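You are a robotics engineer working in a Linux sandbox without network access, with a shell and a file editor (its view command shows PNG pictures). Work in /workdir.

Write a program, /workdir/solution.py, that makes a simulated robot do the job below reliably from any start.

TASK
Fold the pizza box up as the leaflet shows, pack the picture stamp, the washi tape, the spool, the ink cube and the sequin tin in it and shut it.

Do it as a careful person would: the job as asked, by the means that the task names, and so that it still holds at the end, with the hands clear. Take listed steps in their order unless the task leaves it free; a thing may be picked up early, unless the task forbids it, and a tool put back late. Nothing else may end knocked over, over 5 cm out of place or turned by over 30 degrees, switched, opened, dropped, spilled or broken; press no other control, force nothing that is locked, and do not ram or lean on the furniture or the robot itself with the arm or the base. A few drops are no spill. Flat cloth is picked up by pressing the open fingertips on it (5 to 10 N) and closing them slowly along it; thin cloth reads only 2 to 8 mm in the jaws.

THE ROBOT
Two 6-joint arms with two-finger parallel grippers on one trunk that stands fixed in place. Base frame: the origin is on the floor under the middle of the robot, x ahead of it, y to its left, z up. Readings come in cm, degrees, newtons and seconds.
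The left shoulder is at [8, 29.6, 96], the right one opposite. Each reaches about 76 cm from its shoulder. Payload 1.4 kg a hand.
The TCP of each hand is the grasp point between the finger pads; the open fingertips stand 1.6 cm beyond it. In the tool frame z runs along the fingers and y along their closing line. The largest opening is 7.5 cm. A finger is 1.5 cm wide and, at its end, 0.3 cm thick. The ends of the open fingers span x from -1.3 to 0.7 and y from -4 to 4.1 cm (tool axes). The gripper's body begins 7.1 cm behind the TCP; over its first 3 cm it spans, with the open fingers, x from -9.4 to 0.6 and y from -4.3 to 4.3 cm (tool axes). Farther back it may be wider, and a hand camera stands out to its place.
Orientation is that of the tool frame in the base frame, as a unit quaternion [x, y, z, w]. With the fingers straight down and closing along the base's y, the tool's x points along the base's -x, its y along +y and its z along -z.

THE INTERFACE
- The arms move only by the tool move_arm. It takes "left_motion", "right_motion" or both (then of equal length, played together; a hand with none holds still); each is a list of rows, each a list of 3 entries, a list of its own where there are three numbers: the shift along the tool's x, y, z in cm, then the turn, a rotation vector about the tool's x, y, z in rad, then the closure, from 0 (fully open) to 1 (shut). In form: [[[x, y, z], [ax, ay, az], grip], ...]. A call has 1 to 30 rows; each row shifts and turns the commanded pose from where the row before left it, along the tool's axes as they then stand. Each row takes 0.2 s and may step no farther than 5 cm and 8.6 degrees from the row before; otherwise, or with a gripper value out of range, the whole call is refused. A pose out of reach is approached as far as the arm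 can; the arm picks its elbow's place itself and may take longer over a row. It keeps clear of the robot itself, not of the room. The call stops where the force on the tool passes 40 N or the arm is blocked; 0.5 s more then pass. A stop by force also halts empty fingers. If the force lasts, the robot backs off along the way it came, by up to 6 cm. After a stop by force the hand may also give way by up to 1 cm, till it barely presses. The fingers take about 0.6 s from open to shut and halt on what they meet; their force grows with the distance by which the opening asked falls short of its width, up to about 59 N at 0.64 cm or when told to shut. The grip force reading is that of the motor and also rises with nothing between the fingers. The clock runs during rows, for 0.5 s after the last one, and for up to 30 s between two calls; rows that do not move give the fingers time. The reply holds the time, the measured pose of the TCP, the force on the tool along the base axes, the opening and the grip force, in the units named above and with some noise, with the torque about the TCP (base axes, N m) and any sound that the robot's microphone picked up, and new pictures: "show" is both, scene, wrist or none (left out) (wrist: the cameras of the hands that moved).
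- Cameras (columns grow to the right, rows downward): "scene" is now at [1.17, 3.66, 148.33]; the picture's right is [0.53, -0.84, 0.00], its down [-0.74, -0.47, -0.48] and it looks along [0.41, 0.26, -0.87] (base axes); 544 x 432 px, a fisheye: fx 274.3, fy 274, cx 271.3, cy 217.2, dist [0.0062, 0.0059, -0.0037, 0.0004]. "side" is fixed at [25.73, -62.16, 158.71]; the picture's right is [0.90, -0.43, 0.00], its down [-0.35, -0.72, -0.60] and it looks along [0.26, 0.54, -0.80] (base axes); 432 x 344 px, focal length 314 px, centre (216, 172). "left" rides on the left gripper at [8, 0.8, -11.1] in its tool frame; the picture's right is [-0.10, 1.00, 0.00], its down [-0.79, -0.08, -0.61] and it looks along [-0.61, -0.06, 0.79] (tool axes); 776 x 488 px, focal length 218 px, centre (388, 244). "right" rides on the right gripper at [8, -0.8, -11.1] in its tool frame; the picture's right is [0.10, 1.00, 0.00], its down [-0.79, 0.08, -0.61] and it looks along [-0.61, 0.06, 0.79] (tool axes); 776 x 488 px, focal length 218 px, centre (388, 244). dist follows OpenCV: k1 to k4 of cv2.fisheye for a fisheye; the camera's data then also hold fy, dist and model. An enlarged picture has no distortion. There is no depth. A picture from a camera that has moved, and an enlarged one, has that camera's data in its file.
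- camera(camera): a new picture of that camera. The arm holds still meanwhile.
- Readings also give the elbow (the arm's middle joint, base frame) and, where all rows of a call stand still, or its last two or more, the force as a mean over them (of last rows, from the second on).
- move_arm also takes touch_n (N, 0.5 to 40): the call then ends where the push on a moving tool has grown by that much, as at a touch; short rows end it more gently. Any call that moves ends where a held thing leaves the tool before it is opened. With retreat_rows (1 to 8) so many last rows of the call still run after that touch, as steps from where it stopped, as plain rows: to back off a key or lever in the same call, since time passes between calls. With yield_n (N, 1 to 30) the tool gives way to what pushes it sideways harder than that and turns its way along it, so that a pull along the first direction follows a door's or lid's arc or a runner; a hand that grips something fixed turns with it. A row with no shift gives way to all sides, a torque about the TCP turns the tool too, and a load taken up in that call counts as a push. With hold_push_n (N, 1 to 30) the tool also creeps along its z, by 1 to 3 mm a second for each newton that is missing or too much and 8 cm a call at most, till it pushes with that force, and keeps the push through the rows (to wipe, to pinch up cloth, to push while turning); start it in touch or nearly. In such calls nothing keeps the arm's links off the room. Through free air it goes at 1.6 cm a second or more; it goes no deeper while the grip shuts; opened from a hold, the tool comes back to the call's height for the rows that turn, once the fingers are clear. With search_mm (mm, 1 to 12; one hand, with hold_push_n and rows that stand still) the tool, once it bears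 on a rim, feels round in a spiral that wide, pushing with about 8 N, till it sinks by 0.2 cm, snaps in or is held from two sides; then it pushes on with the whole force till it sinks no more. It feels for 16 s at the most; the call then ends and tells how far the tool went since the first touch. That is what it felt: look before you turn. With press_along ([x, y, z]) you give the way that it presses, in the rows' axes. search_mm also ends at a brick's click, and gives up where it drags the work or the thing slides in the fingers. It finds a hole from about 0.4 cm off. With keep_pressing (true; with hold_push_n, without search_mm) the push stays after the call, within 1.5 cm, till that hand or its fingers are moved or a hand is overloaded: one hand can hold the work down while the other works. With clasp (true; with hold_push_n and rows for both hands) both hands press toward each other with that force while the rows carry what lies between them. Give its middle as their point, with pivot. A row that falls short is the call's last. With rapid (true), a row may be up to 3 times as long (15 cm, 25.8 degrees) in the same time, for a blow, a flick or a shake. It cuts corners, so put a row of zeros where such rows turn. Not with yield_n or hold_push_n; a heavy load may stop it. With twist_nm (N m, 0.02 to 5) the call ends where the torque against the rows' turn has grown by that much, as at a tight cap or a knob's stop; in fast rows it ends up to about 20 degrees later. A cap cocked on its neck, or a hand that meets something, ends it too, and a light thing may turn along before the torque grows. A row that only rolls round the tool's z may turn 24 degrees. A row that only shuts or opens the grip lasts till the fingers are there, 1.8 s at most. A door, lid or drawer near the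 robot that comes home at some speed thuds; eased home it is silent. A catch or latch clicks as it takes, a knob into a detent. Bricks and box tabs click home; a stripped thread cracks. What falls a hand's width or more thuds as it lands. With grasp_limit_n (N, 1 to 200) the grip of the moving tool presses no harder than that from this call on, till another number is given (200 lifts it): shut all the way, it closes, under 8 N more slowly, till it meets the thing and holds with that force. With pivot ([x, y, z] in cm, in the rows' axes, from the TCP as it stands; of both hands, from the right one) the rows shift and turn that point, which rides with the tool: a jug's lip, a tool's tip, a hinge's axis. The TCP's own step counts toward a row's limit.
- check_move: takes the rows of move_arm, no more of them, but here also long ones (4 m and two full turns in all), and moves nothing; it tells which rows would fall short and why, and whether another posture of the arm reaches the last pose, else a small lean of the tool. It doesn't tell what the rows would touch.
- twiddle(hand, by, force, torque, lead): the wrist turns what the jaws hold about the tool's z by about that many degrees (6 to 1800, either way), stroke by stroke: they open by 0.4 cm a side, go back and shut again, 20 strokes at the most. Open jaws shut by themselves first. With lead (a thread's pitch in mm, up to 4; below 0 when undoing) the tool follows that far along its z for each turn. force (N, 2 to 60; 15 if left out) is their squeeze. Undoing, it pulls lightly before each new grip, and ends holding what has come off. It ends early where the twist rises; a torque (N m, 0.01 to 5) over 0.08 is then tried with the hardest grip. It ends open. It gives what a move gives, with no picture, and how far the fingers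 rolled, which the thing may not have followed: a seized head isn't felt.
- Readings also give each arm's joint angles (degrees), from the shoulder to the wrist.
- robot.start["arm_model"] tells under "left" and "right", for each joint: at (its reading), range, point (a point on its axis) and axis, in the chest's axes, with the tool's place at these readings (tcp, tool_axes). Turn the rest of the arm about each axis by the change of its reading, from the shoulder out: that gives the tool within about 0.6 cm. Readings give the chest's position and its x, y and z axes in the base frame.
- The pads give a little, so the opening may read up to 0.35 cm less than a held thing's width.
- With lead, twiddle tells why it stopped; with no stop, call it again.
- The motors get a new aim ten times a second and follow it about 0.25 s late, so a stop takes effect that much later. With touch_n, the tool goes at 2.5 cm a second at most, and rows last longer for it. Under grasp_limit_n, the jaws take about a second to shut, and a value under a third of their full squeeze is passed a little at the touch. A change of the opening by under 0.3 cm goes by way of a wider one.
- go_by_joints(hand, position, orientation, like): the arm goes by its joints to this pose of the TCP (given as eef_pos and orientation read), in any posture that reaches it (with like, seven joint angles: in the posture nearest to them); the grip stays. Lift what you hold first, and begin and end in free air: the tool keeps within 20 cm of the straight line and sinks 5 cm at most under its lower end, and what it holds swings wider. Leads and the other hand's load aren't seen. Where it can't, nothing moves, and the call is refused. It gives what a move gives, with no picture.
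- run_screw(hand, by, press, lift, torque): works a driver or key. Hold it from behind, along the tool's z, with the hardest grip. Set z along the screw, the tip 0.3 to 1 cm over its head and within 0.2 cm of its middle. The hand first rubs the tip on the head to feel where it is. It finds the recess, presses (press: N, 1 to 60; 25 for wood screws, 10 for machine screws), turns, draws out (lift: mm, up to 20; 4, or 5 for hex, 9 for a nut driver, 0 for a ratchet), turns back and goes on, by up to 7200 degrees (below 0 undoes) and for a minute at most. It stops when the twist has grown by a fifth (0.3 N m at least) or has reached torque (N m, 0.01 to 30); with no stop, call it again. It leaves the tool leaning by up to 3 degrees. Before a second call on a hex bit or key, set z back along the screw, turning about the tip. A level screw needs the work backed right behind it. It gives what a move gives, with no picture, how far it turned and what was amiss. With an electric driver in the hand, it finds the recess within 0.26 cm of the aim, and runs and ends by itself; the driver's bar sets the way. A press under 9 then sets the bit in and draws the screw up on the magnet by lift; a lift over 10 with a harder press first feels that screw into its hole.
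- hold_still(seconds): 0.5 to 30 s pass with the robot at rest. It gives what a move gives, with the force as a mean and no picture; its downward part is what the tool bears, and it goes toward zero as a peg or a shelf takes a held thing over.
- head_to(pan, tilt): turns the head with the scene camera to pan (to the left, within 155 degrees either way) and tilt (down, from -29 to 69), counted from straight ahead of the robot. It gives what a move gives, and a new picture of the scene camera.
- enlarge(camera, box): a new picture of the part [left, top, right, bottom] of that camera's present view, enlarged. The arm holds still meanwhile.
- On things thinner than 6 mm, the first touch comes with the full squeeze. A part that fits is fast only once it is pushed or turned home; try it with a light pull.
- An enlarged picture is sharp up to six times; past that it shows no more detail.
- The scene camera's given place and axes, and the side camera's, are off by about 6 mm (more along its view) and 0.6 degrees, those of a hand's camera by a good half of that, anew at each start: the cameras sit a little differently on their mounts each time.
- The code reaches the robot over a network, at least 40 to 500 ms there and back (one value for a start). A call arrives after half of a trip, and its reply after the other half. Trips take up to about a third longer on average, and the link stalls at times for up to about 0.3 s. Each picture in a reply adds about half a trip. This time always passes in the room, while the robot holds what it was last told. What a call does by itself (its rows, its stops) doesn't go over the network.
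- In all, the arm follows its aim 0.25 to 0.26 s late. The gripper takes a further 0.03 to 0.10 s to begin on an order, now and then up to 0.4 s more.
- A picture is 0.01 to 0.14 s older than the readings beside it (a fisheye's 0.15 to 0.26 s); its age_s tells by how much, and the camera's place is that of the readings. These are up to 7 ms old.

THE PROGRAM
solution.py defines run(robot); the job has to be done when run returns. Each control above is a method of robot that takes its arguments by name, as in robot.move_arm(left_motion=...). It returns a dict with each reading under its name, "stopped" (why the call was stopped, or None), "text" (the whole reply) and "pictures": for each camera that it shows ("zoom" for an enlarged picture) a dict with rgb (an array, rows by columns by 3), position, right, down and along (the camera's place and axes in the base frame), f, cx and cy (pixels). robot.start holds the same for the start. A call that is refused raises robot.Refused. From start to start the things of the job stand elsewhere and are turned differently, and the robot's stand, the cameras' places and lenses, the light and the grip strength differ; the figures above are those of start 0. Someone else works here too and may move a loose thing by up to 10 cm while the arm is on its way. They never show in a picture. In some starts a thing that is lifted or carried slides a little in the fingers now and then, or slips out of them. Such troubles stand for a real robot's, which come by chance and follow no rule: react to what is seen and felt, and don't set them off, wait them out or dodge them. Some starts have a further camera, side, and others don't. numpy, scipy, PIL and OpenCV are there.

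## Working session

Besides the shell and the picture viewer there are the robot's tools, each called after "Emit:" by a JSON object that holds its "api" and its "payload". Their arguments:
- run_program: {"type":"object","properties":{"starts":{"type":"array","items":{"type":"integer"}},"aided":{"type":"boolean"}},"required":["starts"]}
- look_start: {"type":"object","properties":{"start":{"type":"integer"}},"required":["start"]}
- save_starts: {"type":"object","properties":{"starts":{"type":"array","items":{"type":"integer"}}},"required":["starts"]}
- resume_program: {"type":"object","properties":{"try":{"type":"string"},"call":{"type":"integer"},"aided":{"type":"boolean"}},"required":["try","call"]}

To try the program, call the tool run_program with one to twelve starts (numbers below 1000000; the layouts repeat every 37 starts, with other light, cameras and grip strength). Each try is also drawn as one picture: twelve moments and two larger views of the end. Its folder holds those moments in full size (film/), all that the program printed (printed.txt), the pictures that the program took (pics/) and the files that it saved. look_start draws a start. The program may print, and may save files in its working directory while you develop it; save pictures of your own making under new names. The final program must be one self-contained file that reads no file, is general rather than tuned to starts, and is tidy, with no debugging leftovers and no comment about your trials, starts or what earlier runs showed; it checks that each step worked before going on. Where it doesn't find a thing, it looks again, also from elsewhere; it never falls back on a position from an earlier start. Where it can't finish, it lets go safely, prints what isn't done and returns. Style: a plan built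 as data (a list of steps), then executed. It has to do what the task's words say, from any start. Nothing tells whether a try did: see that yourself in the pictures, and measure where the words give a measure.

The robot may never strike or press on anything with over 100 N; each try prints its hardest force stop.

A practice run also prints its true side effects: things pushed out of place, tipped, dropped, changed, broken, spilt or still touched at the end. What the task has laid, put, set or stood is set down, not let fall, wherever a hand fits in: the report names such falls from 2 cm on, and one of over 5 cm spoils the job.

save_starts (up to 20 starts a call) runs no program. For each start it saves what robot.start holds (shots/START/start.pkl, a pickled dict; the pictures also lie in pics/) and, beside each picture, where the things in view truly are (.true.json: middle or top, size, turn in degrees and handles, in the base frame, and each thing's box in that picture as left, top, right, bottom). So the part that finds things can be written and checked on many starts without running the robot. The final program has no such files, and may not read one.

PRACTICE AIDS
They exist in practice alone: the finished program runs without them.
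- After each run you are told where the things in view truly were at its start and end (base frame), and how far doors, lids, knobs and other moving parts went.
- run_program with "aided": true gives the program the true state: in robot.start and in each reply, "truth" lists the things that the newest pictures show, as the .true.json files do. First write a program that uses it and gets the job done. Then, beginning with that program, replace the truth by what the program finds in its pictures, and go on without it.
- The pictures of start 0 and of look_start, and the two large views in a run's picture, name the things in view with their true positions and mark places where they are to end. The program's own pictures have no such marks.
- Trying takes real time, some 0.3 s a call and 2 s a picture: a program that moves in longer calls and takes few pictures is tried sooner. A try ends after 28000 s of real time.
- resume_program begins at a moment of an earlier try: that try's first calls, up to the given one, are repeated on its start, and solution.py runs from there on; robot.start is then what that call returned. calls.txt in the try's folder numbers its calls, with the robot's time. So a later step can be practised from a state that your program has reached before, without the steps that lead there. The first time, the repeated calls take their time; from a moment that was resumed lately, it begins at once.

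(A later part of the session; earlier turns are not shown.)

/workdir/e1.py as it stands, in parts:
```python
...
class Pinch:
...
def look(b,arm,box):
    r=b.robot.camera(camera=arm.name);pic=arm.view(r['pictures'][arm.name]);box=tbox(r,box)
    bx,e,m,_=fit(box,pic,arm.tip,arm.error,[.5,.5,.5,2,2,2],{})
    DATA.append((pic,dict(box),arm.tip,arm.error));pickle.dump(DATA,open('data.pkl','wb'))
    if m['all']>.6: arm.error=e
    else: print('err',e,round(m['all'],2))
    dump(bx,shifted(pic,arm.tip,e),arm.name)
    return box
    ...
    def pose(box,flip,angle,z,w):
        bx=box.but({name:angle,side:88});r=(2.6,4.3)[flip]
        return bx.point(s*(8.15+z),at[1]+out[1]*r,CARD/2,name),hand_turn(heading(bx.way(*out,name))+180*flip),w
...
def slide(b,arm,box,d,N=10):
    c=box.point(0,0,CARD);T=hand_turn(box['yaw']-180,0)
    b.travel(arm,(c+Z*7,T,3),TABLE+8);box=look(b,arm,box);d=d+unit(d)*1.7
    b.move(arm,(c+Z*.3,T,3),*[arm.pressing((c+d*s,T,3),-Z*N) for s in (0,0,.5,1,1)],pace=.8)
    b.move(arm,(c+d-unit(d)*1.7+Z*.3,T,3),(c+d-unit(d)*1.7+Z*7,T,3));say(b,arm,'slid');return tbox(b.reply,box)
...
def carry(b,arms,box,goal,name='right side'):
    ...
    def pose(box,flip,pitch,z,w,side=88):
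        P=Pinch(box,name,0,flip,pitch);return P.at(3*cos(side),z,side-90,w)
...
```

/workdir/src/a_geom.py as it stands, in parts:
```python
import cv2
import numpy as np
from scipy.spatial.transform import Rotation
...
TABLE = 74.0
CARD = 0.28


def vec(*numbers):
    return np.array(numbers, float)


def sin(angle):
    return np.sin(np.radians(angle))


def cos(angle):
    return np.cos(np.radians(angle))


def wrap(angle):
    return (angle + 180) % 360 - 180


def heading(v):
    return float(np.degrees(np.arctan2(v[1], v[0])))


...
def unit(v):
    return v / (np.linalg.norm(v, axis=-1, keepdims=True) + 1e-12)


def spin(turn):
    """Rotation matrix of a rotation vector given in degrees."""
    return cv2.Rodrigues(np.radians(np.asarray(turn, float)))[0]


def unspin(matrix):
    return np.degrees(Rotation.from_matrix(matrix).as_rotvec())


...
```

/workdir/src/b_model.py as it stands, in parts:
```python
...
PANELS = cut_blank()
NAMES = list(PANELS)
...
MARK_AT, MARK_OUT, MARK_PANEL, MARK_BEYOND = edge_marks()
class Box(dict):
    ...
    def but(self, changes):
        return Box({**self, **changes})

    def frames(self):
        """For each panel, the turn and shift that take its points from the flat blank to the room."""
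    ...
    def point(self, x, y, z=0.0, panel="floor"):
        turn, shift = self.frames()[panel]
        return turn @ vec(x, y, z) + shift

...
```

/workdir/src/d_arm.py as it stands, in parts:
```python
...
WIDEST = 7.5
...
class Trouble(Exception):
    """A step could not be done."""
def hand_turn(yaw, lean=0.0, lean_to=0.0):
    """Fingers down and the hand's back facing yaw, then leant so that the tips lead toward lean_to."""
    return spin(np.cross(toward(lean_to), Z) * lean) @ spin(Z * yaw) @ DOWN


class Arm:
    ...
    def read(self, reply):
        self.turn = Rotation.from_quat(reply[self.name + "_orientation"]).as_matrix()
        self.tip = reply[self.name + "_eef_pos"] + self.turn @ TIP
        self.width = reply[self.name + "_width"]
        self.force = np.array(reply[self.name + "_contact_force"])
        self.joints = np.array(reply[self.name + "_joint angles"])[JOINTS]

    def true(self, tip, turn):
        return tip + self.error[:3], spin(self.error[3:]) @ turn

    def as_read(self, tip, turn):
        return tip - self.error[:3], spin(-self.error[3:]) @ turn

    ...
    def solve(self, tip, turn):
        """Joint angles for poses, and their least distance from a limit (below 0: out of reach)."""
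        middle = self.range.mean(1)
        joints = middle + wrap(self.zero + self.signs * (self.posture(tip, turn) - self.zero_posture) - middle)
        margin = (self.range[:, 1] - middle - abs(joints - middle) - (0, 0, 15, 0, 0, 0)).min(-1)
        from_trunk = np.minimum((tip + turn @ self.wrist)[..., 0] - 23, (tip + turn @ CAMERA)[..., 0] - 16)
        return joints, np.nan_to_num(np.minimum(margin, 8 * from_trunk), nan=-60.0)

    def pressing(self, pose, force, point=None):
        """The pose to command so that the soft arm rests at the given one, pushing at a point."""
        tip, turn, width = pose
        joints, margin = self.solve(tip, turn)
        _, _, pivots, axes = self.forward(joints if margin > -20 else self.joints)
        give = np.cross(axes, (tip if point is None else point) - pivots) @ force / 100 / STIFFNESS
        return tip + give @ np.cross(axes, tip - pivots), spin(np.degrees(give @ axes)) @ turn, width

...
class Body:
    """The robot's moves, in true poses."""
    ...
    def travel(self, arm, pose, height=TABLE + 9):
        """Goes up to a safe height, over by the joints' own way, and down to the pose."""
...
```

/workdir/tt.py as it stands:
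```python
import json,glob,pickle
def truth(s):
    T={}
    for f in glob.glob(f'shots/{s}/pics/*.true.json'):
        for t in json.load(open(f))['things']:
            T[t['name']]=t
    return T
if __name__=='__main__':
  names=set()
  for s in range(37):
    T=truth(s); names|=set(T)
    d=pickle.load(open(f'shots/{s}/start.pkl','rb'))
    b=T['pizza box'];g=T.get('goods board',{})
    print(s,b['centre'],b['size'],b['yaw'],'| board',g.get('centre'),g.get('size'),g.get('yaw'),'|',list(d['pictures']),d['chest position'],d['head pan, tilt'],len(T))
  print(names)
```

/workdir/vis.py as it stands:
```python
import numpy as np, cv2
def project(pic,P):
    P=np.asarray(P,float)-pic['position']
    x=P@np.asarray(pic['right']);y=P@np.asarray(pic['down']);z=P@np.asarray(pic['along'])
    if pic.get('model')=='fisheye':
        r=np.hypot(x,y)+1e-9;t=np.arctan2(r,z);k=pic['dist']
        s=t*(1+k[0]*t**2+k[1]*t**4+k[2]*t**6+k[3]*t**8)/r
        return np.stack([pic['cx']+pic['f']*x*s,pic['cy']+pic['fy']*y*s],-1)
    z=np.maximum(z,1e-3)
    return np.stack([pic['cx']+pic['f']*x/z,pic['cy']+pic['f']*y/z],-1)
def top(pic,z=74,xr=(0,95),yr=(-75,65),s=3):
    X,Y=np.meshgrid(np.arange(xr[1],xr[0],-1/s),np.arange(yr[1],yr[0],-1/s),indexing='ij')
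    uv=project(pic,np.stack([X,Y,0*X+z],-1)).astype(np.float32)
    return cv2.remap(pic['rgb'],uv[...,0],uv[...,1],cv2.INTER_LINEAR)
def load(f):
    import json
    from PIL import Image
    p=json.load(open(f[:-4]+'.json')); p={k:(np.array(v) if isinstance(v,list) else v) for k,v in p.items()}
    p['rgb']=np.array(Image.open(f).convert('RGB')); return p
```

```bash
cd /workdir
cat > src/e_reach.py <<'EOF'
# What can be reached, and where the box has to stand for it.

HAND_CORNERS = np.array([(x, s * y, -h) for x, y, h in ((0, 4.2, 0), (-9.7, 5, 8.2), (0.6, 6, 7.5), (10, 3, 12),
                                                        (-4.5, 4, 22)) for s in (1, -1)], float)

# One way to do a task: its settings, its poses for a box at the origin, and the arms that may take it.
Way = namedtuple("Way", "key poses cost arms", defaults=[("left", "right")])


def clashes(points, pose):
    """How many of the points lie in the hand."""
    tip, turn, width = pose
    x, y, z = ((points - tip) @ turn).T
    y, h = abs(y), -z
    finger = (h > 0) & (h < 8.7) & (x > -0.9 - 0.87 * h) & (x < 0.9) & (y > width / 2) & (y < width / 2 + 0.6 + 0.27 * h)
    palm = (h > 8.0) & (h < 21) & (x > -10) & (x < 1.5) & (y < 5.2)
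    camera = (h > 11.3) & (h < 17) & (x > 0) & (x < 10.7) & (y < 3.5)
    return int((finger | palm | camera).sum())


def raised_edges(box, *but):
    points = box.carry(MARK_AT, MARK_PANEL)
    return points[(points[:, 2] > TABLE + 1) & ~np.isin(MARK_PANEL, [NAMES.index(name) for name in but])]


def place_of(box):
    return vec(box["x"], box["y"], box["yaw"])


def placed(box, place):
    return box.but(dict(zip(("x", "y", "yaw"), place)))


def spread(places, points):
    """The turn of each place, and the points as they lie for a box at each place."""
    turns = Rotation.from_rotvec(np.radians(places[:, 2:]) * Z).as_matrix()
    return turns, points @ turns.transpose(0, 2, 1) + (places * (1, 1, 0))[:, None]


class Room:
    """The free strip of the table, from its near edge to what stands behind, and the goods board in it."""

    def __init__(self, near, far, board):
        self.near, self.far, self.board = near, far, board

    def off_board(self, points):
        x, y, yaw = self.board
        return (abs(((points - (x, y, 0)) @ spin(Z * yaw))[..., :2]) - BOARD / 2).max(-1)

    def box_room(self, box, places):
        """The least clearance of the box at each place, from the table's edge too."""
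        corners = np.vstack([np.c_[PANELS[name][3], np.zeros(len(PANELS[name][3]))] @ turn.T + shift
                             for name, (turn, shift) in box.frames().items()])
        _, points = spread(places, np.vstack([(0, 0, 0), (0, 6, 0), corners, box.carry(MARK_AT, MARK_PANEL)[::8]]))
        x, y = points[..., 0], points[..., 1]
        return np.min([x[:, :2].min(1) - self.near - 5, self.far - x.max(1), x.min(1) - 15, 68 - abs(y).max(1),
                       self.off_board(points).min(1)], 0)

    def reach(self, arm, poses, places):
        """For each place of the box, the margin in degrees with which the arm can take all the poses."""
        tips, turns, _ = (np.array(column) for column in zip(*poses))
        spins, at = spread(places, tips)
        margin = arm.solve(*arm.as_read(at, spins[:, None] @ turns))[1].min(1)
        good = margin > -5
        if good.any():
            corners = (tips[:, None] + HAND_CORNERS @ turns.transpose(0, 2, 1)).reshape(-1, 3)
            height = corners[:, 2] - TABLE
            points = spread(places[good], corners)[1]
            room = np.minimum(self.far + 0.3 * height - points[..., 0], np.maximum(self.off_board(points), height - 4))
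            on_table = np.where(tips[:, 2] < TABLE + 3.2, at[good, :, 0] - self.near + 2, np.inf)
            margin[good] = np.min([margin[good], 8 * room.min(1), 8 * on_table.min(1)], 0)
        return margin

    def best_reach(self, arms, ways, places):
        return np.max([self.reach(arm, way.poses, places) - way.cost / 3
                       for way in ways for arm in arms if arm.name in way.arms] or [np.full(len(places), -60)], 0)

    def choose(self, arms, ways, place):
        """The arm and way that suit best where the box stands; None if none will do."""
        options = []
        for way, arm in product(ways, arms):
            margin = self.reach(arm, way.poses, place[None])[0]
            if arm.name in way.arms and margin - way.cost / 3 > 0:
                spins, tips = spread(place[None], way.poses[0][0][None])
                journey = abs(arm.solve(tips[0, 0], spins[0] @ way.poses[0][1])[0] - arm.joints).sum()
                options.append((min(margin, 10) - way.cost - np.nan_to_num(journey) / 40, arm, way))
        return max(options, key=lambda option: option[0])[1:] if options else None

    def better_place(self, arms, box, wanted, later):
        """A place that suits one of the wanted lists of ways, and many others; with the arm and hold to get there."""
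        here, origin = place_of(box), placed(box, (0, 0, 0))
        moves = np.array(list(product(range(-22, 23, 2), range(-36, 37, 3), range(-110, 111, 10))), float)
        moves = moves[self.box_room(origin, here + moves) > 1.5]
        margins = np.array([self.best_reach(arms, ways, here + moves) for ways in wanted])
        moves, margins = moves[margins.max(0) > 3], margins[:, margins.max(0) > 3]
        if not len(moves):
            return None
        worth = margins.max(0).clip(0, 12) + margins.clip(0, 9).sum(0)
        worth -= 0.15 * np.hypot(*moves[:, :2].T) + 0.08 * abs(moves[:, 2])
        served = margins.min(0) > 3
        for ways in later:
            worth += served * 0.6 * self.best_reach(arms, ways, here + moves).clip(0, 9)
        shares = np.linspace(0, 1, 5)
        least = min(0.5, self.box_room(origin, here[None])[0] - 0.5)
        free = np.all([self.box_room(origin, here + share * moves) > least for share in np.linspace(0, 1, 9)], 0)
        order = np.argsort(-worth[free])[:400]
        order = np.union1d(order, np.flatnonzero(moves[free, 2] == 0))
        moves, worth = moves[free][order], worth[free][order]
        options = []
        for way, arm in product(holds(origin) if len(moves) else [], arms):
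            if self.reach(arm, way.poses, here[None])[0] > 2:
                margin = np.min([self.reach(arm, way.poses, here + share * moves) for share in shares], 0)
                able = (margin > 2) & ((way.key != "press") | (moves[:, 2] == 0))
                total = np.where(able, worth + 0.3 * margin.clip(0, 10) - 0.3 * way.cost, -np.inf)
                if able.any():
                    options.append((total.max(), arm, way, here + moves[total.argmax()]))
        return max(options, key=lambda option: option[0])[1:] if options else None


class Pinch:
    """Poses of a hand whose jaws close across a crease that lies on the table.

    Places are given outward from the crease and up from the card; a roll lifts the outer finger.
    """

    def __init__(self, box, name, station, flip, pitch):
        _, at, out, _ = PANELS[name]
        self.out = box.way(*out)
        self.along = np.cross(Z, self.out)
        self.crease = box.point(at[0], at[1], CARD + 0.6 * abs(sin(pitch))) + self.along * station
        self.upright = hand_turn(heading(self.out) + 90 * flip) @ spin(-Y * pitch)

    def inner(self, x, z, roll=0.0, width=WIDEST):
        """The pose with the inner fingertip at this place."""
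        turn = spin(-self.along * roll)
        tip = self.crease + self.out * x + Z * (z + 0.3 * max(0, sin(roll))) + turn @ self.out * width / 2
        return tip, turn @ self.upright, width

    def outer(self, x, z, roll=0.0, width=WIDEST):
        return self.inner(x - width * cos(roll), z - width * sin(roll), roll, width)

    def middle(self, x, z, roll=0.0, width=WIDEST):
        return self.inner(x - width / 2 * cos(roll), z - width / 2 * sin(roll), roll, width)

    def place(self, point):
        return (point - self.crease) @ self.out, point[2] - TABLE - CARD


def pinch_ways(box, name, stations, poses, but, pitches=(0, 15, 28)):
    """The ways to work across a crease; poses(pinch) are those that count, and the panels in but may be touched."""
    edges, ways = raised_edges(box, *but), []
    for key in product(stations, (1, -1), pitches):
        taken = poses(Pinch(box, name, *key))
        ways.append(Way(key, taken, 0.5 * abs(key[0]) + 0.1 * key[2] + max(clashes(edges, pose) for pose in taken)))
    return ways


def holds(box):
    """The ways to move the box: to press on a flat panel and slide it, or to hold a wall. Poses: over it, on it."""
    ways = []
    for (x, y), yaw, lean in product(((0, 0), (0, 22), (5, 0), (-5, 0)), range(0, 360, 45), (0, 25)):
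        poses = [(box.point(x, y, z + 0.6 * sin(lean)), hand_turn(yaw, lean, yaw), 2.0) for z in (7, CARD)]
        if box["top"] < 45 and not clashes(raised_edges(box), poses[1]):
            ways.append(Way("press", poses, 6 + 0.1 * lean + 0.3 * abs(x)))
    for name in ("right side", "left side", "front"):
        angle = box[name]
        if 70 < angle < 100:
            def poses(pinch):
                return [pinch.middle(r * cos(angle), r * sin(angle), angle - 90, 3.4) for r in (7.5, 3.4)]
            ways += pinch_ways(box, name, (-3, 0, 3), poses, (name, "top", "inner"), (0, 25))
    return ways


EOF
cat > src/f_fold.py <<'EOF'
# The tasks of folding. Each tells the ways to do it, makes one attempt, and tells whether it is done.

PAUSE = 5  # rows in a second


def springs_back(angle):
    """Where a crease comes to rest after it was held at this angle."""
    return max(0.0, 0.6 * (angle - 10))


class Fold:
    """Bends a panel up until it rests at least at the given angle.

    The inner finger holds the card down beside the crease while the outer one lifts the panel's edge,
    a little more in each attempt, and at last lays it over so that it springs back upright.
    """

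    attempts = 12
    PRESS = 23

    def __init__(self, name, depth, least, over, stations=(-4, -2, 0, 2, 4)):
        self.name, self.depth, self.least, self.over, self.stations = name, depth, least, over, stations
        self.carried = ("top", "inner") if name == "front" else ()
        self.held = 3

    def angle(self, box):
        return box[self.name]

    def done(self, job):
        return self.angle(job.box) >= self.least

    def edge(self, box):
        """How far out and up the panel's edge lies."""
        return self.depth * cos(self.angle(box)), self.depth * sin(self.angle(box))

    def hover(self, box, pinch):
        x, z = self.edge(box)
        return pinch.outer(x + 0.7, 9.3 if self.carried else max(z + 2, 4))

    def ways(self, box):
        def poses(pinch):
            first = [pinch.outer(self.depth + 0.6, 0, -8)] if self.angle(box) < 5 else []
            middle = [pinch.inner(-2, 0), pinch.inner(-2, 0, 30, 6)] if self.angle(box) < 48 else []
            last = [] if self.carried else [pinch.inner(-4.5, 0), pinch.inner(-5, 0, 24, 3)]
            return [self.hover(box, pinch), *first, *middle, *last]
        return pinch_ways(box, self.name, self.stations, poses, (self.name, *self.carried))

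    def attempt(self, job, arm, key):
        self.body, self.arm, self.pinch = job.body, arm, Pinch(job.box, self.name, *key)
        angle = self.angle(job.box)
        self.body.move(arm, self.hover(job.box, self.pinch))
        inset, roll, reached = self.bite() if angle < 5 else self.lift(*self.edge(job.box))
        self.body.move(arm, self.press(inset, roll, (arm.width + WIDEST) / 2, 15, WIDEST),
                       self.press(inset, 0.75 * roll, WIDEST, 12), self.press(inset, 0.5 * roll, WIDEST, 6),
                       self.pinch.inner(-inset, 1))
        job.expect({self.name: max(angle, springs_back(reached))})

    def press(self, inset, roll, width, force=PRESS, squeeze_to=None):
        """The pose that presses the inner finger on the card, inset from the crease."""
        tip, turn, _ = self.pinch.inner(-inset, 0, roll, width)
        return self.arm.pressing((tip, turn, width if squeeze_to is None else squeeze_to), -Z * force,
                                 self.pinch.crease - self.pinch.out * inset)

    def bite(self):
        """Butts the outer finger against the edge of the flat panel, squeezes and rolls."""
        arm, pinch, move, depth = self.arm, self.pinch, self.body.move, self.depth

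        def finger():
            return pinch.place(arm.true(arm.tip, arm.turn)[0])[0] + WIDEST / 2 * cos(8)

        aim, low = depth - 1.1, -CARD - 0.05
        move(arm, pinch.outer(depth + 0.6, 1, -8))
        move(arm, pinch.outer(depth + 0.6, low, -8), pinch.outer(aim, low, -8), pace=0.7)
        for _ in range(2):
            if finger() > depth - 0.15:
                aim -= finger() - depth + 0.5
                move(arm, pinch.outer(aim, low - 0.05, -8))
        inset, tight = WIDEST - 0.1 - finger(), depth - 0.5
        move(arm, self.press(inset, -3, WIDEST, 27), swing=2)
        move(arm, *[self.press(inset, -3, WIDEST, 27, tight)] * 4, grasp_limit_n=18)
        inset -= (WIDEST - arm.width) / 2
        move(arm, *[self.press(inset, roll, arm.width, 27, tight) for roll in (-1, 1, 3)],
             *[self.press(inset, 25, arm.width - 0.5, 27, tight)] * 2 * PAUSE, swing=3)
        return inset, 25, 33

    def lift(self, x, z):
        """Takes the raised edge at (x, z) on the outer finger and rolls it up, or over once it will slide."""
        arm, pinch, move = self.arm, self.pinch, self.body.move
        inset = min(self.depth + 0.5, WIDEST - 0.55 - x)

        def steep(roll):
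            return np.degrees(np.arcsin(min(1, (z + inset * sin(roll)) / self.depth)))

        def rolled(roll):
            width = self.depth * cos(steep(roll)) + inset * cos(roll)
            return self.press(inset, roll, width, squeeze_to=min(6.05, width - 0.55))

        down = [pinch.inner(-inset, 1), pinch.inner(-inset, 0.3), self.press(inset, 0, WIDEST, 12),
                self.press(inset, 0, WIDEST)]
        if steep(0) > 48 and not self.carried:
            move(arm, *down, self.press(inset, 12, WIDEST), swing=3, grasp_limit_n=14)
            return self.lay_over(inset, 20)
        move(arm, *down, *[self.press(inset, 0, 7, squeeze_to=6.4)] * 3, grasp_limit_n=11)
        if arm.squeeze > 4:
            inset += arm.width - 7
        roll = next((roll for roll in (22, 26) if steep(roll) > 56), 30)
        slides = steep(roll) > 46
        move(arm, *map(rolled, (3, 10, 20)), *[rolled(roll)] * (1 if slides else 3 * PAUSE), swing=4)
        if slides:
            return self.lay_over(inset, min(20, roll + steep(roll) - 66))
        return inset, roll, roll + steep(roll)

    def lay_over(self, inset, roll):
        """Closes the jaws so that the outer finger lays the panel over, and holds it there while the crease sets."""
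        arm, move = self.arm, self.body.move
        opening = min(arm.command[2], 6.9)
        move(arm, self.press(inset, roll, arm.width, squeeze_to=opening), swing=5)
        if self.carried:
            reached, last, lead = self.over, 30, 0.0
            width = inset * cos(last) + 5.3 * cos(reached - last) - 0.4
        else:
            reached = min(self.over, 111 + np.degrees(np.arcsin(min(1, inset * cos(24) / self.depth))))
            radius, lead = min(2.6, 0.55 * inset), 0.8
            width = max(1.3, inset + radius * cos(reached) - 0.3)
            last = min(24, np.degrees(np.arctan2(radius * sin(reached), width)))
        count = int(max(0, opening - width) / 0.5) + 2
        closing = zip(np.linspace(roll, max(24, last), count)[1:], np.linspace(opening, min(width, opening), count)[1:])
        move(arm, *[self.press(inset + lead, r, w + 0.4, squeeze_to=w) for r, w in closing],
             *[self.press(inset + lead, last, width + 0.4, squeeze_to=min(width, opening))] * self.held * PAUSE,
             swing=3, grasp_limit_n=14)
        if reached == self.over:
            self.held = min(20, 2 * self.held + 2)
        return inset, last, reached


class TurnEar:
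    """Holds an ear from above and twists it in past the square, bearing down so that the box stays."""

    attempts = 4
    OVER = 140

    def __init__(self, name):
        self.name = name
        self.side, self.at, self.out, _ = PANELS[name]

    def done(self, job):
        return job.box[self.name] > 66

    def grip(self, box, flip, angle, z, width=0.0):
        turned = box.but({self.name: angle, self.side: 89})
        x, y = np.sign(self.at[0]) * (8.15 + z), self.at[1] + self.out[1] * (4.3 if flip else 2.6)
        yaw = heading(turned.way(*self.out, self.name)) + 180 * flip
        return turned.point(x, y, CARD / 2, self.name), hand_turn(yaw), width

    def ways(self, box):
        angle = box[self.name]
        return [Way(flip, [self.grip(box, flip, angle, 7.5, 4), *(self.grip(box, flip, a, 2.5) for a in
                                                                  np.linspace(angle, self.OVER, 3))], 2 * flip)
                for flip in (0, 1)]

    def attempt(self, job, arm, flip):
        box, move = job.box, job.body.move
        start, rest = box[self.name], springs_back(self.OVER)

        def bearing_down(angle):
            tip, turn, width = self.grip(box, flip, angle, 2.45)
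            turn = spin(box.way(self.out[1], 0) * np.interp(angle, (0, 80), (1, 4))) @ turn
            return arm.pressing((tip, turn, width), -Z * 11, box.point(0.7 * self.at[0], 0.7 * self.at[1]))

        move(arm, *(self.grip(box, flip, start, z, width) for z, width in ((7.5, 4), (2.5, 4), (2.5, 0))),
             grasp_limit_n=200)
        move(arm, *map(bearing_down, np.linspace(start, self.OVER, 18)), *[bearing_down(self.OVER)] * 3 * PAUSE,
             *map(bearing_down, np.linspace(self.OVER, rest, 9)), swing=8.4)
        move(arm, *(self.grip(box, flip, rest, z, width) for z, width in ((2.5, 0), (2.5, 2.5), (7.5, 2.5))))
        job.expect({self.name: rest}, swivel=10)


class RollIn:
    """Draws the front wall upright by the inner wall, rolls that down over the ears and pinches it home."""

    name = "inner wall"
    attempts = 4

    def done(self, job):
        return job.box["top"] + job.box["inner"] > 165

    def ways(self, box):
        def poses(pinch):
            return [pinch.inner(1.5, 10.3, 0, 3.2), pinch.inner(-5.5, 5.5, 0, 4), pinch.inner(-3, 2, 0, 1)]
        return pinch_ways(box, "front", (-2, 0, 2), poses, ("front", "top", "inner", "left front ear", "right front ear"))

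    def attempt(self, job, arm, key):
        box, move, pinch = job.box, job.body.move, Pinch(job.box, "front", *key)

        def on_wall(front, inner, drag):
            bent = box.but({"front": front, "top": 0, "inner": inner})
            x, z = pinch.place(bent.point(0, -17.7, 0, "inner"))
            corner = pinch.place(bent.point(0, -14.44, 0, "top"))[0]
            return pinch.inner(x - drag, z, 0, corner - x + np.interp(front + inner, (190, 205), (0.8, 0.1)))

        first = on_wall(box["front"], box["inner"], 0)
        move(arm, (first[0] + 1.2 * Z + 0.5 * pinch.out, *first[1:]), first, grasp_limit_n=20)
        for share in (1 / 3, 2 / 3, 1):
            move(arm, on_wall(box["front"] + share * (90 - box["front"]), 92, 1.7 * share), pace=0.5)
        for inner in (105, 120, 135, 150, 165, 176):
            move(arm, on_wall(90, inner, 2.2), pace=0.5)
        move(arm, *[pinch.middle(-2.5, 2.2, 0, 0)] * 4, grasp_limit_n=40)
        move(arm, *[arm.pressing(pinch.middle(-2.5, 2.1, 0, 0), -Z * 12)] * 4)
        move(arm, pinch.middle(-2.5, 2.2, 0, 3), pinch.middle(-2.5, 2.2, 0, 3), pinch.middle(-2.5, 10, 0, 3))
        job.expect(LOCKED)


LOCKED = {name: 90.0 for name in ("front", "top", "inner", "left side", "right side", "left front ear",
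                                  "right front ear")}


EOF
cat > src/w_main.py <<'EOF'
# The job.

PARKED = {"left": (vec(28, 46, 100), hand_turn(0), WIDEST), "right": (vec(26, -48, 103), hand_turn(0), WIDEST)}


class Job:
    """What is known of the table, the box and the goods, and the work on them."""

    def __init__(self, robot):
        self.robot, self.body = robot, Body(robot)
        self.box = self.room = self.busy = None
        self.goods = {}

    def expect(self, changes, shift=1.0, swivel=2.0):
        self.box = self.box.but(changes)

    def in_room(self, pose):
        """Where a pose given for a box at the origin lies now."""
        spins, tips = spread(place_of(self.box)[None], pose[0][None])
        return tips[0, 0], spins[0] @ pose[1], pose[2]

    def go(self, arm, pose):
        """Brings an arm to a pose over the box, with the other one out of the way."""
        height = max(TABLE + 7, self.box.carry(MARK_AT, MARK_PANEL)[:, 2].max() + 2)
        if self.busy not in (None, arm):
            self.body.travel(self.busy, PARKED[self.busy.name], height)
        self.busy = arm
        tip, turn = arm.true(arm.tip, arm.turn)
        if np.linalg.norm((pose[0] - tip)[:2]) < 4 and np.linalg.norm(unspin(turn.T @ pose[1])) < 8:
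            height = pose[0][2]
        self.body.travel(arm, pose, height)

    def shift_box(self, arm, way, goal):
        self.go(arm, self.in_room(way.poses[0]))
        self.look(arm)
        move, start = self.body.move, place_of(self.box)
        over, on = map(self.in_room, way.poses)
        if way.key == "press":
            step = (goal - start) * (1, 1, 0)
            goal = start + step
            pushed = [arm.pressing((on[0] + share * (step + 1.6 * unit(step)), *on[1:]), -Z * 11)
                      for share in (0, 0, 0.25, 0.5, 0.75, 1, 1)]
            move(arm, over, (on[0] + 0.5 * Z, *on[1:]))
            move(arm, *pushed, (on[0] + step + 0.5 * Z, *on[1:]), pace=1.0)
            self.box = placed(self.box, goal)
        else:
            move(arm, over, on, (*on[:2], 0), grasp_limit_n=200)
            path = []
            for share in np.linspace(0, 1, 7):
                self.box = placed(self.box, start + share * wrap(goal - start))
                path.append((*self.in_room(way.poses[1])[:2], 0))
            move(arm, *path, pace=1.5, swing=5)
            move(arm, *[self.in_room(way.poses[1])] * 2)
        move(arm, self.in_room(way.poses[0]))
        self.expect({}, 1.5, 4)

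    def ready(self, tasks, later):
        """One of the tasks with an arm and a way for it, after moving the box if none can be reached."""
        arms = self.body.arms
        for _ in range(4):
            origin = placed(self.box, (0, 0, 0))
            wanted = [task.ways(origin) for task in tasks]
            for task, ways in zip(tasks, wanted):
                choice = self.room.choose(arms, ways, place_of(self.box))
                if choice:
                    return (task, *choice)
            found = self.room.better_place(arms, self.box, wanted, [task.ways(origin) for task in later])
            if not found:
                break
            self.shift_box(*found)
        raise Trouble(f"the {tasks[0].name} cannot be reached")

    def work(self, tasks, later):
        """Does the tasks of one step in whichever order suits, looking after every attempt."""
        tasks = list(tasks)
        while tasks:
            task, arm, way = self.ready(tasks, later)
            tasks.remove(task)
            for attempt in range(task.attempts + 1):
                self.go(arm, self.in_room(way.poses[0]))
                self.look(arm)
                if task.done(self):
                    break
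                if attempt == task.attempts:
                    raise Trouble(f"the {task.name} did not come right in {attempt} attempts")
                _, other, next_way = self.ready([task], tasks or later)
                if (other, next_way.key) != (arm, way.key):
                    self.go(other, self.in_room(next_way.poses[0]))
                    self.look(other)
                arm = other
                task.attempt(self, arm, next_way.key)
                way = next(w for w in task.ways(placed(self.box, (0, 0, 0))) if w.key == next_way.key)


def make_plan():
    """The steps in the leaflet's order: what each is called, and its tasks."""
    middle = (-2, -1, 0, 1, 2)
    return [
        ("stand the sides up", [Fold(f"{hand} side", 5.13, 83, 158) for hand in ("right", "left")]),
        ("turn the ears in", [TurnEar(f"{hand} {end} ear") for end in ("back", "front") for hand in ("right", "left")]),
        ("crease the inner wall", [Fold("inner", 4.93, 86, 168, middle)]),
        ("raise the front wall", [Fold("front", 5.9, 47, 96, middle)]),
        ("roll the inner wall into its slots", [RollIn()]),
        ("stand the wings and the flap up", [Fold("right wing", 4.28, 87, 163, (-2, 0, 2)),
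                                             Fold("left wing", 4.28, 87, 163, (-2, 0, 2)),
                                             Fold("flap", 4.18, 96, 175, (-3, 0, 3))]),
    ]


EOF
python3 - <<'EOF'
s=open('src/a_geom.py').read()
s=s.replace("import cv2\n","from collections import namedtuple\nfrom itertools import product\n\nimport cv2\n").replace("CARD = 0.28\n","CARD = 0.28\nBOARD = np.array([15.0, 27.0])\nBOARD_TOP = TABLE + 0.8\n")
open('src/a_geom.py','w').write(s)
s=open('src/d_arm.py').read()
s=s.replace('''        self.force = np''','''        self.squeeze = reply[self.name + "_grasp_force"]
        self.force = np''')
open('src/d_arm.py','w').write(s)
EOF
python3 -c "
from dev import *
for s in (0,10,14):
    T=truth(s);g=T['goods board']
    print([(n,((np.array(T[n]['centre'])-g['centre'])@spin(Z*g['yaw']))[:2].round(1).tolist()) for n in ('picture stamp','washi tape','spool','ink cube','sequin tin')])
print(max(len(l) for f in glob.glob('src/[a-w]*.py') for l in open(f)))
"
```

```text
[('picture stamp', [-3.4, -0.0]), ('washi tape', [-3.6, 9.2]), ('spool', [3.8, 4.5]), ('ink cube', [3.9, -5.0]), ('sequin tin', [-3.4, -9.2])]
[('picture stamp', [-3.4, -0.0]), ('washi tape', [-3.7, 9.2]), ('spool', [3.8, 4.6]), ('ink cube', [4.0, -5.0]), ('sequin tin', [-3.4, -9.3])]
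[('picture stamp', [-3.4, -0.1]), ('washi tape', [-3.7, 9.2]), ('spool', [3.7, 4.5]), ('ink cube', [3.9, -5.0]), ('sequin tin', [-3.3, -9.3])]
123
```

```bash
cd /workdir && ls && ls src && wc -l src/* && cat src/a_geom.py src/b_model.py src/c_fit.py
```

```text
__pycache__
dev.py
e.py
e0.py
e1.py
e1_027.py
e_019.py
e_024.py
kin.py
lg.py
lib0.py
mk.sh
mont.py
pics
runs
shots
solution.py
src
start0
t1.py
tt.py
v.py
vis.py
a_geom.py
b_model.py
c_fit.py
d_arm.py
e_reach.py
f_fold.py
w_main.py
x_dbg.py
   79 src/a_geom.py
  117 src/b_model.py
   97 src/c_fit.py
  185 src/d_arm.py
  173 src/e_reach.py
  216 src/f_fold.py
  109 src/w_main.py
   29 src/x_dbg.py
 1005 total
from collections import namedtuple
from itertools import product

import cv2
import numpy as np
from scipy.spatial.transform import Rotation

# Geometry. Lengths are in cm, angles in degrees.

X, Y, Z = np.eye(3)
DOWN = np.diag([-1.0, 1.0, -1.0])
TABLE = 74.0
CARD = 0.28
BOARD = np.array([15.0, 27.0])
BOARD_TOP = TABLE + 0.8


def vec(*numbers):
    return np.array(numbers, float)


def sin(angle):
    return np.sin(np.radians(angle))


def cos(angle):
    return np.cos(np.radians(angle))


def wrap(angle):
    return (angle + 180) % 360 - 180


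def heading(v):
    return float(np.degrees(np.arctan2(v[1], v[0])))


def toward(angle):
    return vec(cos(angle), sin(angle), 0)


def unit(v):
    return v / (np.linalg.norm(v, axis=-1, keepdims=True) + 1e-12)


def spin(turn):
    """Rotation matrix of a rotation vector given in degrees."""
    return cv2.Rodrigues(np.radians(np.asarray(turn, float)))[0]


def unspin(matrix):
    return np.degrees(Rotation.from_matrix(matrix).as_rotvec())


def project(pic, points):
    d = np.asarray(points, float) - pic["position"]
    x, y, z = d @ pic["right"], d @ pic["down"], d @ pic["along"]
    if pic.get("model") == "fisheye":
        r = np.hypot(x, y) + 1e-9
        t = np.arctan2(r, z)
        s = t * (1 + sum(k * t ** (2 * i + 2) for i, k in enumerate(pic["dist"]))) / r
        return np.stack([pic["cx"] + pic["f"] * x * s, pic["cy"] + pic["fy"] * y * s], -1)
    z = np.maximum(z, 1e-3)
    return np.stack([pic["cx"] + pic["f"] * x / z, pic["cy"] + pic["f"] * y / z], -1)


def sample(image, uv):
    uv = np.clip(uv, -1e4, 1e4).astype(np.float32)
    return cv2.remap(image, uv[..., 0], uv[..., 1], cv2.INTER_LINEAR)


def shifted(pic, about, error):
    """The picture with its camera shifted by error[:3] and turned about a point by error[3:]."""
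    turn = spin(error[3:])
    out = dict(pic, position=about + error[:3] + turn @ (pic["position"] - about))
    out.update({axis: turn @ pic[axis] for axis in ("right", "down", "along")})
    return out


# The box. In its own frame the origin is under the middle of the floor and y points to the lid.


def mirrored(half):
    return half + [(-x, y) for x, y in reversed(half)]


def cut_blank():
    """Each panel as name: (parent, a point of its crease, direction away from it, outline)."""
    panels = {
        "floor": (None, (0, 0), (0, 1), mirrored([(8.15, -8.65), (8.15, 8.67)])),
        "front": ("floor", (0, -8.65), (0, -1), mirrored([(8.22, -13.78), (8.22, -8.65)])),
        "top": ("front", (0, -13.78), (0, -1), mirrored([(7.85, -14.44), (7.85, -13.78)])),
        "inner": ("top", (0, -14.44), (0, -1), mirrored([(7.55, -19.35), (7.85, -14.44)])),
        "back": ("floor", (0, 8.67), (0, 1), mirrored([(8.17, 8.67), (8.17, 13.78)])),
        "lid": ("back", (0, 13.78), (0, 1), mirrored([(7.69, 13.78), (7.69, 30.07)])),
        "flap": ("lid", (0, 30.07), (0, 1), mirrored([(7.15, 30.07), (6.0, 34.25)])),
    }
    right = {
        "side": ("floor", (8.15, 0), (1, 0), [(8.15, -8.31), (13.28, -8.31), (13.28, 8.31), (8.15, 8.31)]),
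        "front ear": ("side", (10.8, -8.31), (0, -1),
                      [(8.55, -14.25), (12.12, -14.25), (13.08, -12.4), (13.08, -8.31), (8.55, -8.31)]),
        "back ear": ("side", (10.8, 8.31), (0, 1),
                     [(8.55, 8.31), (13.08, 8.31), (13.08, 12.25), (12.12, 14.15), (8.55, 14.15)]),
        "wing": ("lid", (7.69, 23.4), (1, 0),
                 [(7.69, 14.45), (8.5, 14.65), (9.5, 15.35), (10.6, 16.6), (11.97, 19.1), (11.97, 27.75),
                  (7.69, 29.3)]),
    }
    for prefix, s in (("right ", 1), ("left ", -1)):
        for name, (parent, at, out, outline) in right.items():
            panels[prefix + name] = (prefix + parent if parent in right else parent, (s * at[0], at[1]),
                                     (s * out[0], out[1]), [(s * x, y) for x, y in outline[::s]])
    return {name: (parent, vec(*at, CARD / 2), vec(*out, 0), np.array(outline))
            for name, (parent, at, out, outline) in panels.items()}


PANELS = cut_blank()
NAMES = list(PANELS)
CREASES = NAMES[1:]


def inside(outline, xy, margin=0.0):
    along = unit(np.roll(outline, -1, 0) - outline)
    outward = np.c_[along[:, 1], -along[:, 0]]
    return (xy @ outward.T - (outline * outward).sum(1) < margin).all(-1)


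def edge_marks():
    """Points along all edges: place, outward direction, panel, and the panel beyond it or -1."""
    marks = []
    for i, name in enumerate(NAMES):
        outline = PANELS[name][3]
        edges = list(zip(outline, np.roll(outline, -1, 0)))
        if name == "floor":
            for x in (-6.35, 2.7):
                slot = np.array([(x, -8.28), (x, -7.78), (x + 3.65, -7.78), (x + 3.65, -8.28)])
                edges += list(zip(slot, np.roll(slot, -1, 0)))
        for a, b in edges:
            count = max(1, int(np.linalg.norm(b - a) / 0.6))
            out = unit(vec(b[1] - a[1], a[0] - b[0]))
            for t in (np.arange(count) + 0.5) / count:
                p = a + t * (b - a)
                beyond = [j for j, n in enumerate(NAMES) if j != i and inside(PANELS[n][3], p + 0.1 * out)]
                marks.append((vec(*p, CARD / 2), vec(*out, 0), i, beyond[0] if beyond else -1))
    return [np.array(column) for column in zip(*marks)]


MARK_AT, MARK_OUT, MARK_PANEL, MARK_BEYOND = edge_marks()


class Box(dict):
    """The box's place (x, y, yaw) and the angle of each crease."""

    def but(self, changes):
        return Box({**self, **changes})

    def frames(self):
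        """For each panel, the turn and shift that take its points from the flat blank to the room."""
        frames = {"floor": (spin(Z * self["yaw"]), vec(self["x"], self["y"], TABLE))}
        for name in CREASES:
            parent, at, out, _ = PANELS[name]
            turn, shift = frames[parent]
            fold = spin(vec(out[1], -out[0], 0) * self[name])
            frames[name] = (turn @ fold, shift + turn @ (at - fold @ at))
        return frames

    def point(self, x, y, z=0.0, panel="floor"):
        turn, shift = self.frames()[panel]
        return turn @ vec(x, y, z) + shift

    def way(self, x, y, z=0.0, panel="floor"):
        return self.frames()[panel][0] @ vec(x, y, z)

    def local(self, point):
        turn, shift = self.frames()["floor"]
        return (point - shift) @ turn

    def carry(self, flat, panels):
        turns, shifts = (np.array(column)[panels] for column in zip(*self.frames().values()))
        return np.einsum("nij,nj->ni", turns, flat) + shifts

    def crossings(self, eye, points, margin=0.0):
        """How far beyond each point the ray from the eye meets each panel; nan where it misses."""
        rays = points - eye
        found = []
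        for name, (turn, shift) in self.frames().items():
            e, d = (eye - shift) @ turn, rays @ turn
            t = (CARD / 2 - e[2]) / (d[:, 2] + 1e-12)
            hit = inside(PANELS[name][3], e[:2] + t[:, None] * d[:, :2], margin) & (t > 0)
            found.append(np.where(hit, (t - 1) * np.linalg.norm(rays, axis=1), np.nan))
        return np.array(found).T


def flat_box(x, y, yaw):
    return Box(x=x, y=y, yaw=yaw, **{name: 0.0 for name in CREASES})


# Fitting the box's edges to pictures.


def visible_edges(box, pic, image):
    """Edge marks in view: flat place, panel, outward normal in the picture, and whether card lies behind."""
    eye = pic["position"]
    middle = box.carry(MARK_AT, MARK_PANEL)
    facing = ((box.carry(MARK_AT + Z, MARK_PANEL) - middle) * unit(eye - middle)).sum(1)
    flat = MARK_AT + np.sign(facing)[:, None] * Z * CARD / 2
    points = box.carry(flat, MARK_PANEL)
    uv = project(pic, points)
    along = project(pic, box.carry(flat + 0.1 * np.cross(Z, MARK_OUT), MARK_PANEL)) - uv
    normal = unit(np.c_[along[:, 1], -along[:, 0]])
    normal *= np.sign(((project(pic, box.carry(flat + 0.1 * MARK_OUT, MARK_PANEL)) - uv) * normal).sum(1))[:, None]
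    index = np.arange(len(NAMES))
    own = index == MARK_PANEL[:, None]
    hidden = ((box.crossings(eye, points, 0.1) < -0.5) & ~own).any(1)
    beside = points + 0.15 * (normal[:, :1] * pic["right"] + normal[:, 1:] * pic["down"])
    on_card = (~np.isnan(box.crossings(eye, beside)) & ~own).any(1)
    bend = np.abs([0.0] + [box[name] for name in CREASES])[np.maximum(MARK_PANEL, MARK_BEYOND)]
    height, width = pic["rgb"].shape[:2]
    keep = (~hidden & ((MARK_BEYOND < 0) | (bend > 35)) & (np.linalg.norm(along, axis=1) > 0.15)
            & (uv > 6).all(1) & (uv < (width - 7, height - 7)).all(1) & (sample(image, uv[None])[0, :, 2] > 0.5))
    return flat[keep], MARK_PANEL[keep], normal[keep], on_card[keep]


def find_edges(image, uv, normal, on_card, reach):
    """Along each normal, the offset of the likeliest edge within reach, and how clear it is (0 to 1)."""
    span = int(reach.max()) + 3
    steps = np.arange(-span, span + 1.0)
    strip = sample(image, uv[:, None] + steps[:, None] * normal[:, None])
    brown, light = strip[..., 0], strip[..., 1]
    drop = brown[:, :-2] - brown[:, 2:]
    shade = np.abs(light[:, :-2] - light[:, 2:])
    before = np.pad(brown, ((0, 0), (2, 0)), "edge")[:, :-4]
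    score = np.where(on_card[:, None], np.minimum(2.5 * shade, 0.3 + 0.3 * shade), drop) * (before > 0.3)
    score *= strip[:, 1:-1, 2] * np.clip(1 - (steps[1:-1] / (reach[:, None] + 1)) ** 2, 0, 1) ** 0.5
    best = score[:, 1:-1].argmax(1) + 1
    low, mid, high = (score[np.arange(len(uv)), best + k] for k in (-1, 0, 1))
    offset = steps[best + 1] + np.clip(0.5 * (high - low) / (2 * mid - low - high + 1e-6), -0.5, 0.5)
    return offset, np.clip((mid - 0.06) / 0.15, 0, 1)


def edge_image(pic, box):
    """Brownness and lightness, each 1 on the card, and a mask that is 0 on the robot's dark parts."""
    rgb = cv2.GaussianBlur(pic["rgb"].astype(np.float32), (0, 0), 0.8)
    image = np.dstack([rgb[..., 0] - rgb[..., 2], rgb.mean(2)])
    seen = sample(image, project(pic, box.carry(MARK_AT - 2 * MARK_OUT, MARK_PANEL))[None])[0]
    seen = seen[seen[:, 0] > 0.25 * seen[:, 1] + 5]
    image /= np.percentile(seen, 65, axis=0) if len(seen) > 10 else (70, 150)
    dark = ((image[..., 0] < 0.22) & (image[..., 1] < 0.45)).astype(np.uint8)
    dark = cv2.dilate(cv2.erode(dark, np.ones((9, 9))), np.ones((17, 17)))
    return np.dstack([image, 1 - dark])


def fit(box, pic, about, error, doubt, loose, rounds=9):
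    """Fits the camera's error (with the given doubt) and the loose values (name: doubt) of the box.

    Returns the box, the error, the share of each panel's edges that matched, and the doubt left.
    """
    image = edge_image(pic, box)
    names = list(loose)
    start = np.r_[error, [box[name] for name in names]]
    sigma = np.maximum(np.r_[doubt, list(loose.values())], 1e-4)
    values = start.copy()

    def state(v):
        return box.but(dict(zip(names, v[6:]))), shifted(pic, about, v[:6])

    match, left = {}, sigma
    for k in range(rounds):
        flat, panel, normal, on_card = visible_edges(*state(values), image)
        if len(flat) < 12:
            break

        def pixels(v):
            guess, camera = state(v)
            return project(camera, guess.carry(flat, panel))

        uv = pixels(values)
        slope = np.array([((pixels(values + 0.01 * e) - uv) * normal).sum(1) / 0.01 for e in np.eye(len(values))]).T
        reach = np.clip(2.2 * np.linalg.norm(slope * sigma, axis=1), 0, 45) * 0.66 ** k + 2.5
        offset, clear = find_edges(image, uv, normal, on_card, reach)
        clear = clear * np.where(on_card, 0.5, 1.0)
        step = np.zeros(len(values))
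        for tight in (1.0, 0.6, 0.4, 0.3, 0.2, 0.15):
            weight = clear / (1 + ((offset - slope @ step) / (0.8 + tight * reach)) ** 2) ** 2 / 4
            normal_matrix = slope.T @ (slope * weight[:, None]) + np.diag(sigma ** -2)
            step = np.linalg.solve(normal_matrix, slope.T @ (weight * offset) - (values - start) / sigma ** 2)
        values += step
        good = (np.abs(offset - slope @ step) < 2) & (clear > 0.1)
        match = {NAMES[i]: good[panel == i].mean() for i in set(panel)}
        match["all"] = good.mean()
        left = np.sqrt(np.diag(np.linalg.inv(normal_matrix)))
    return state(values)[0], values[:6], match, dict(zip(names, left[6:]))
```

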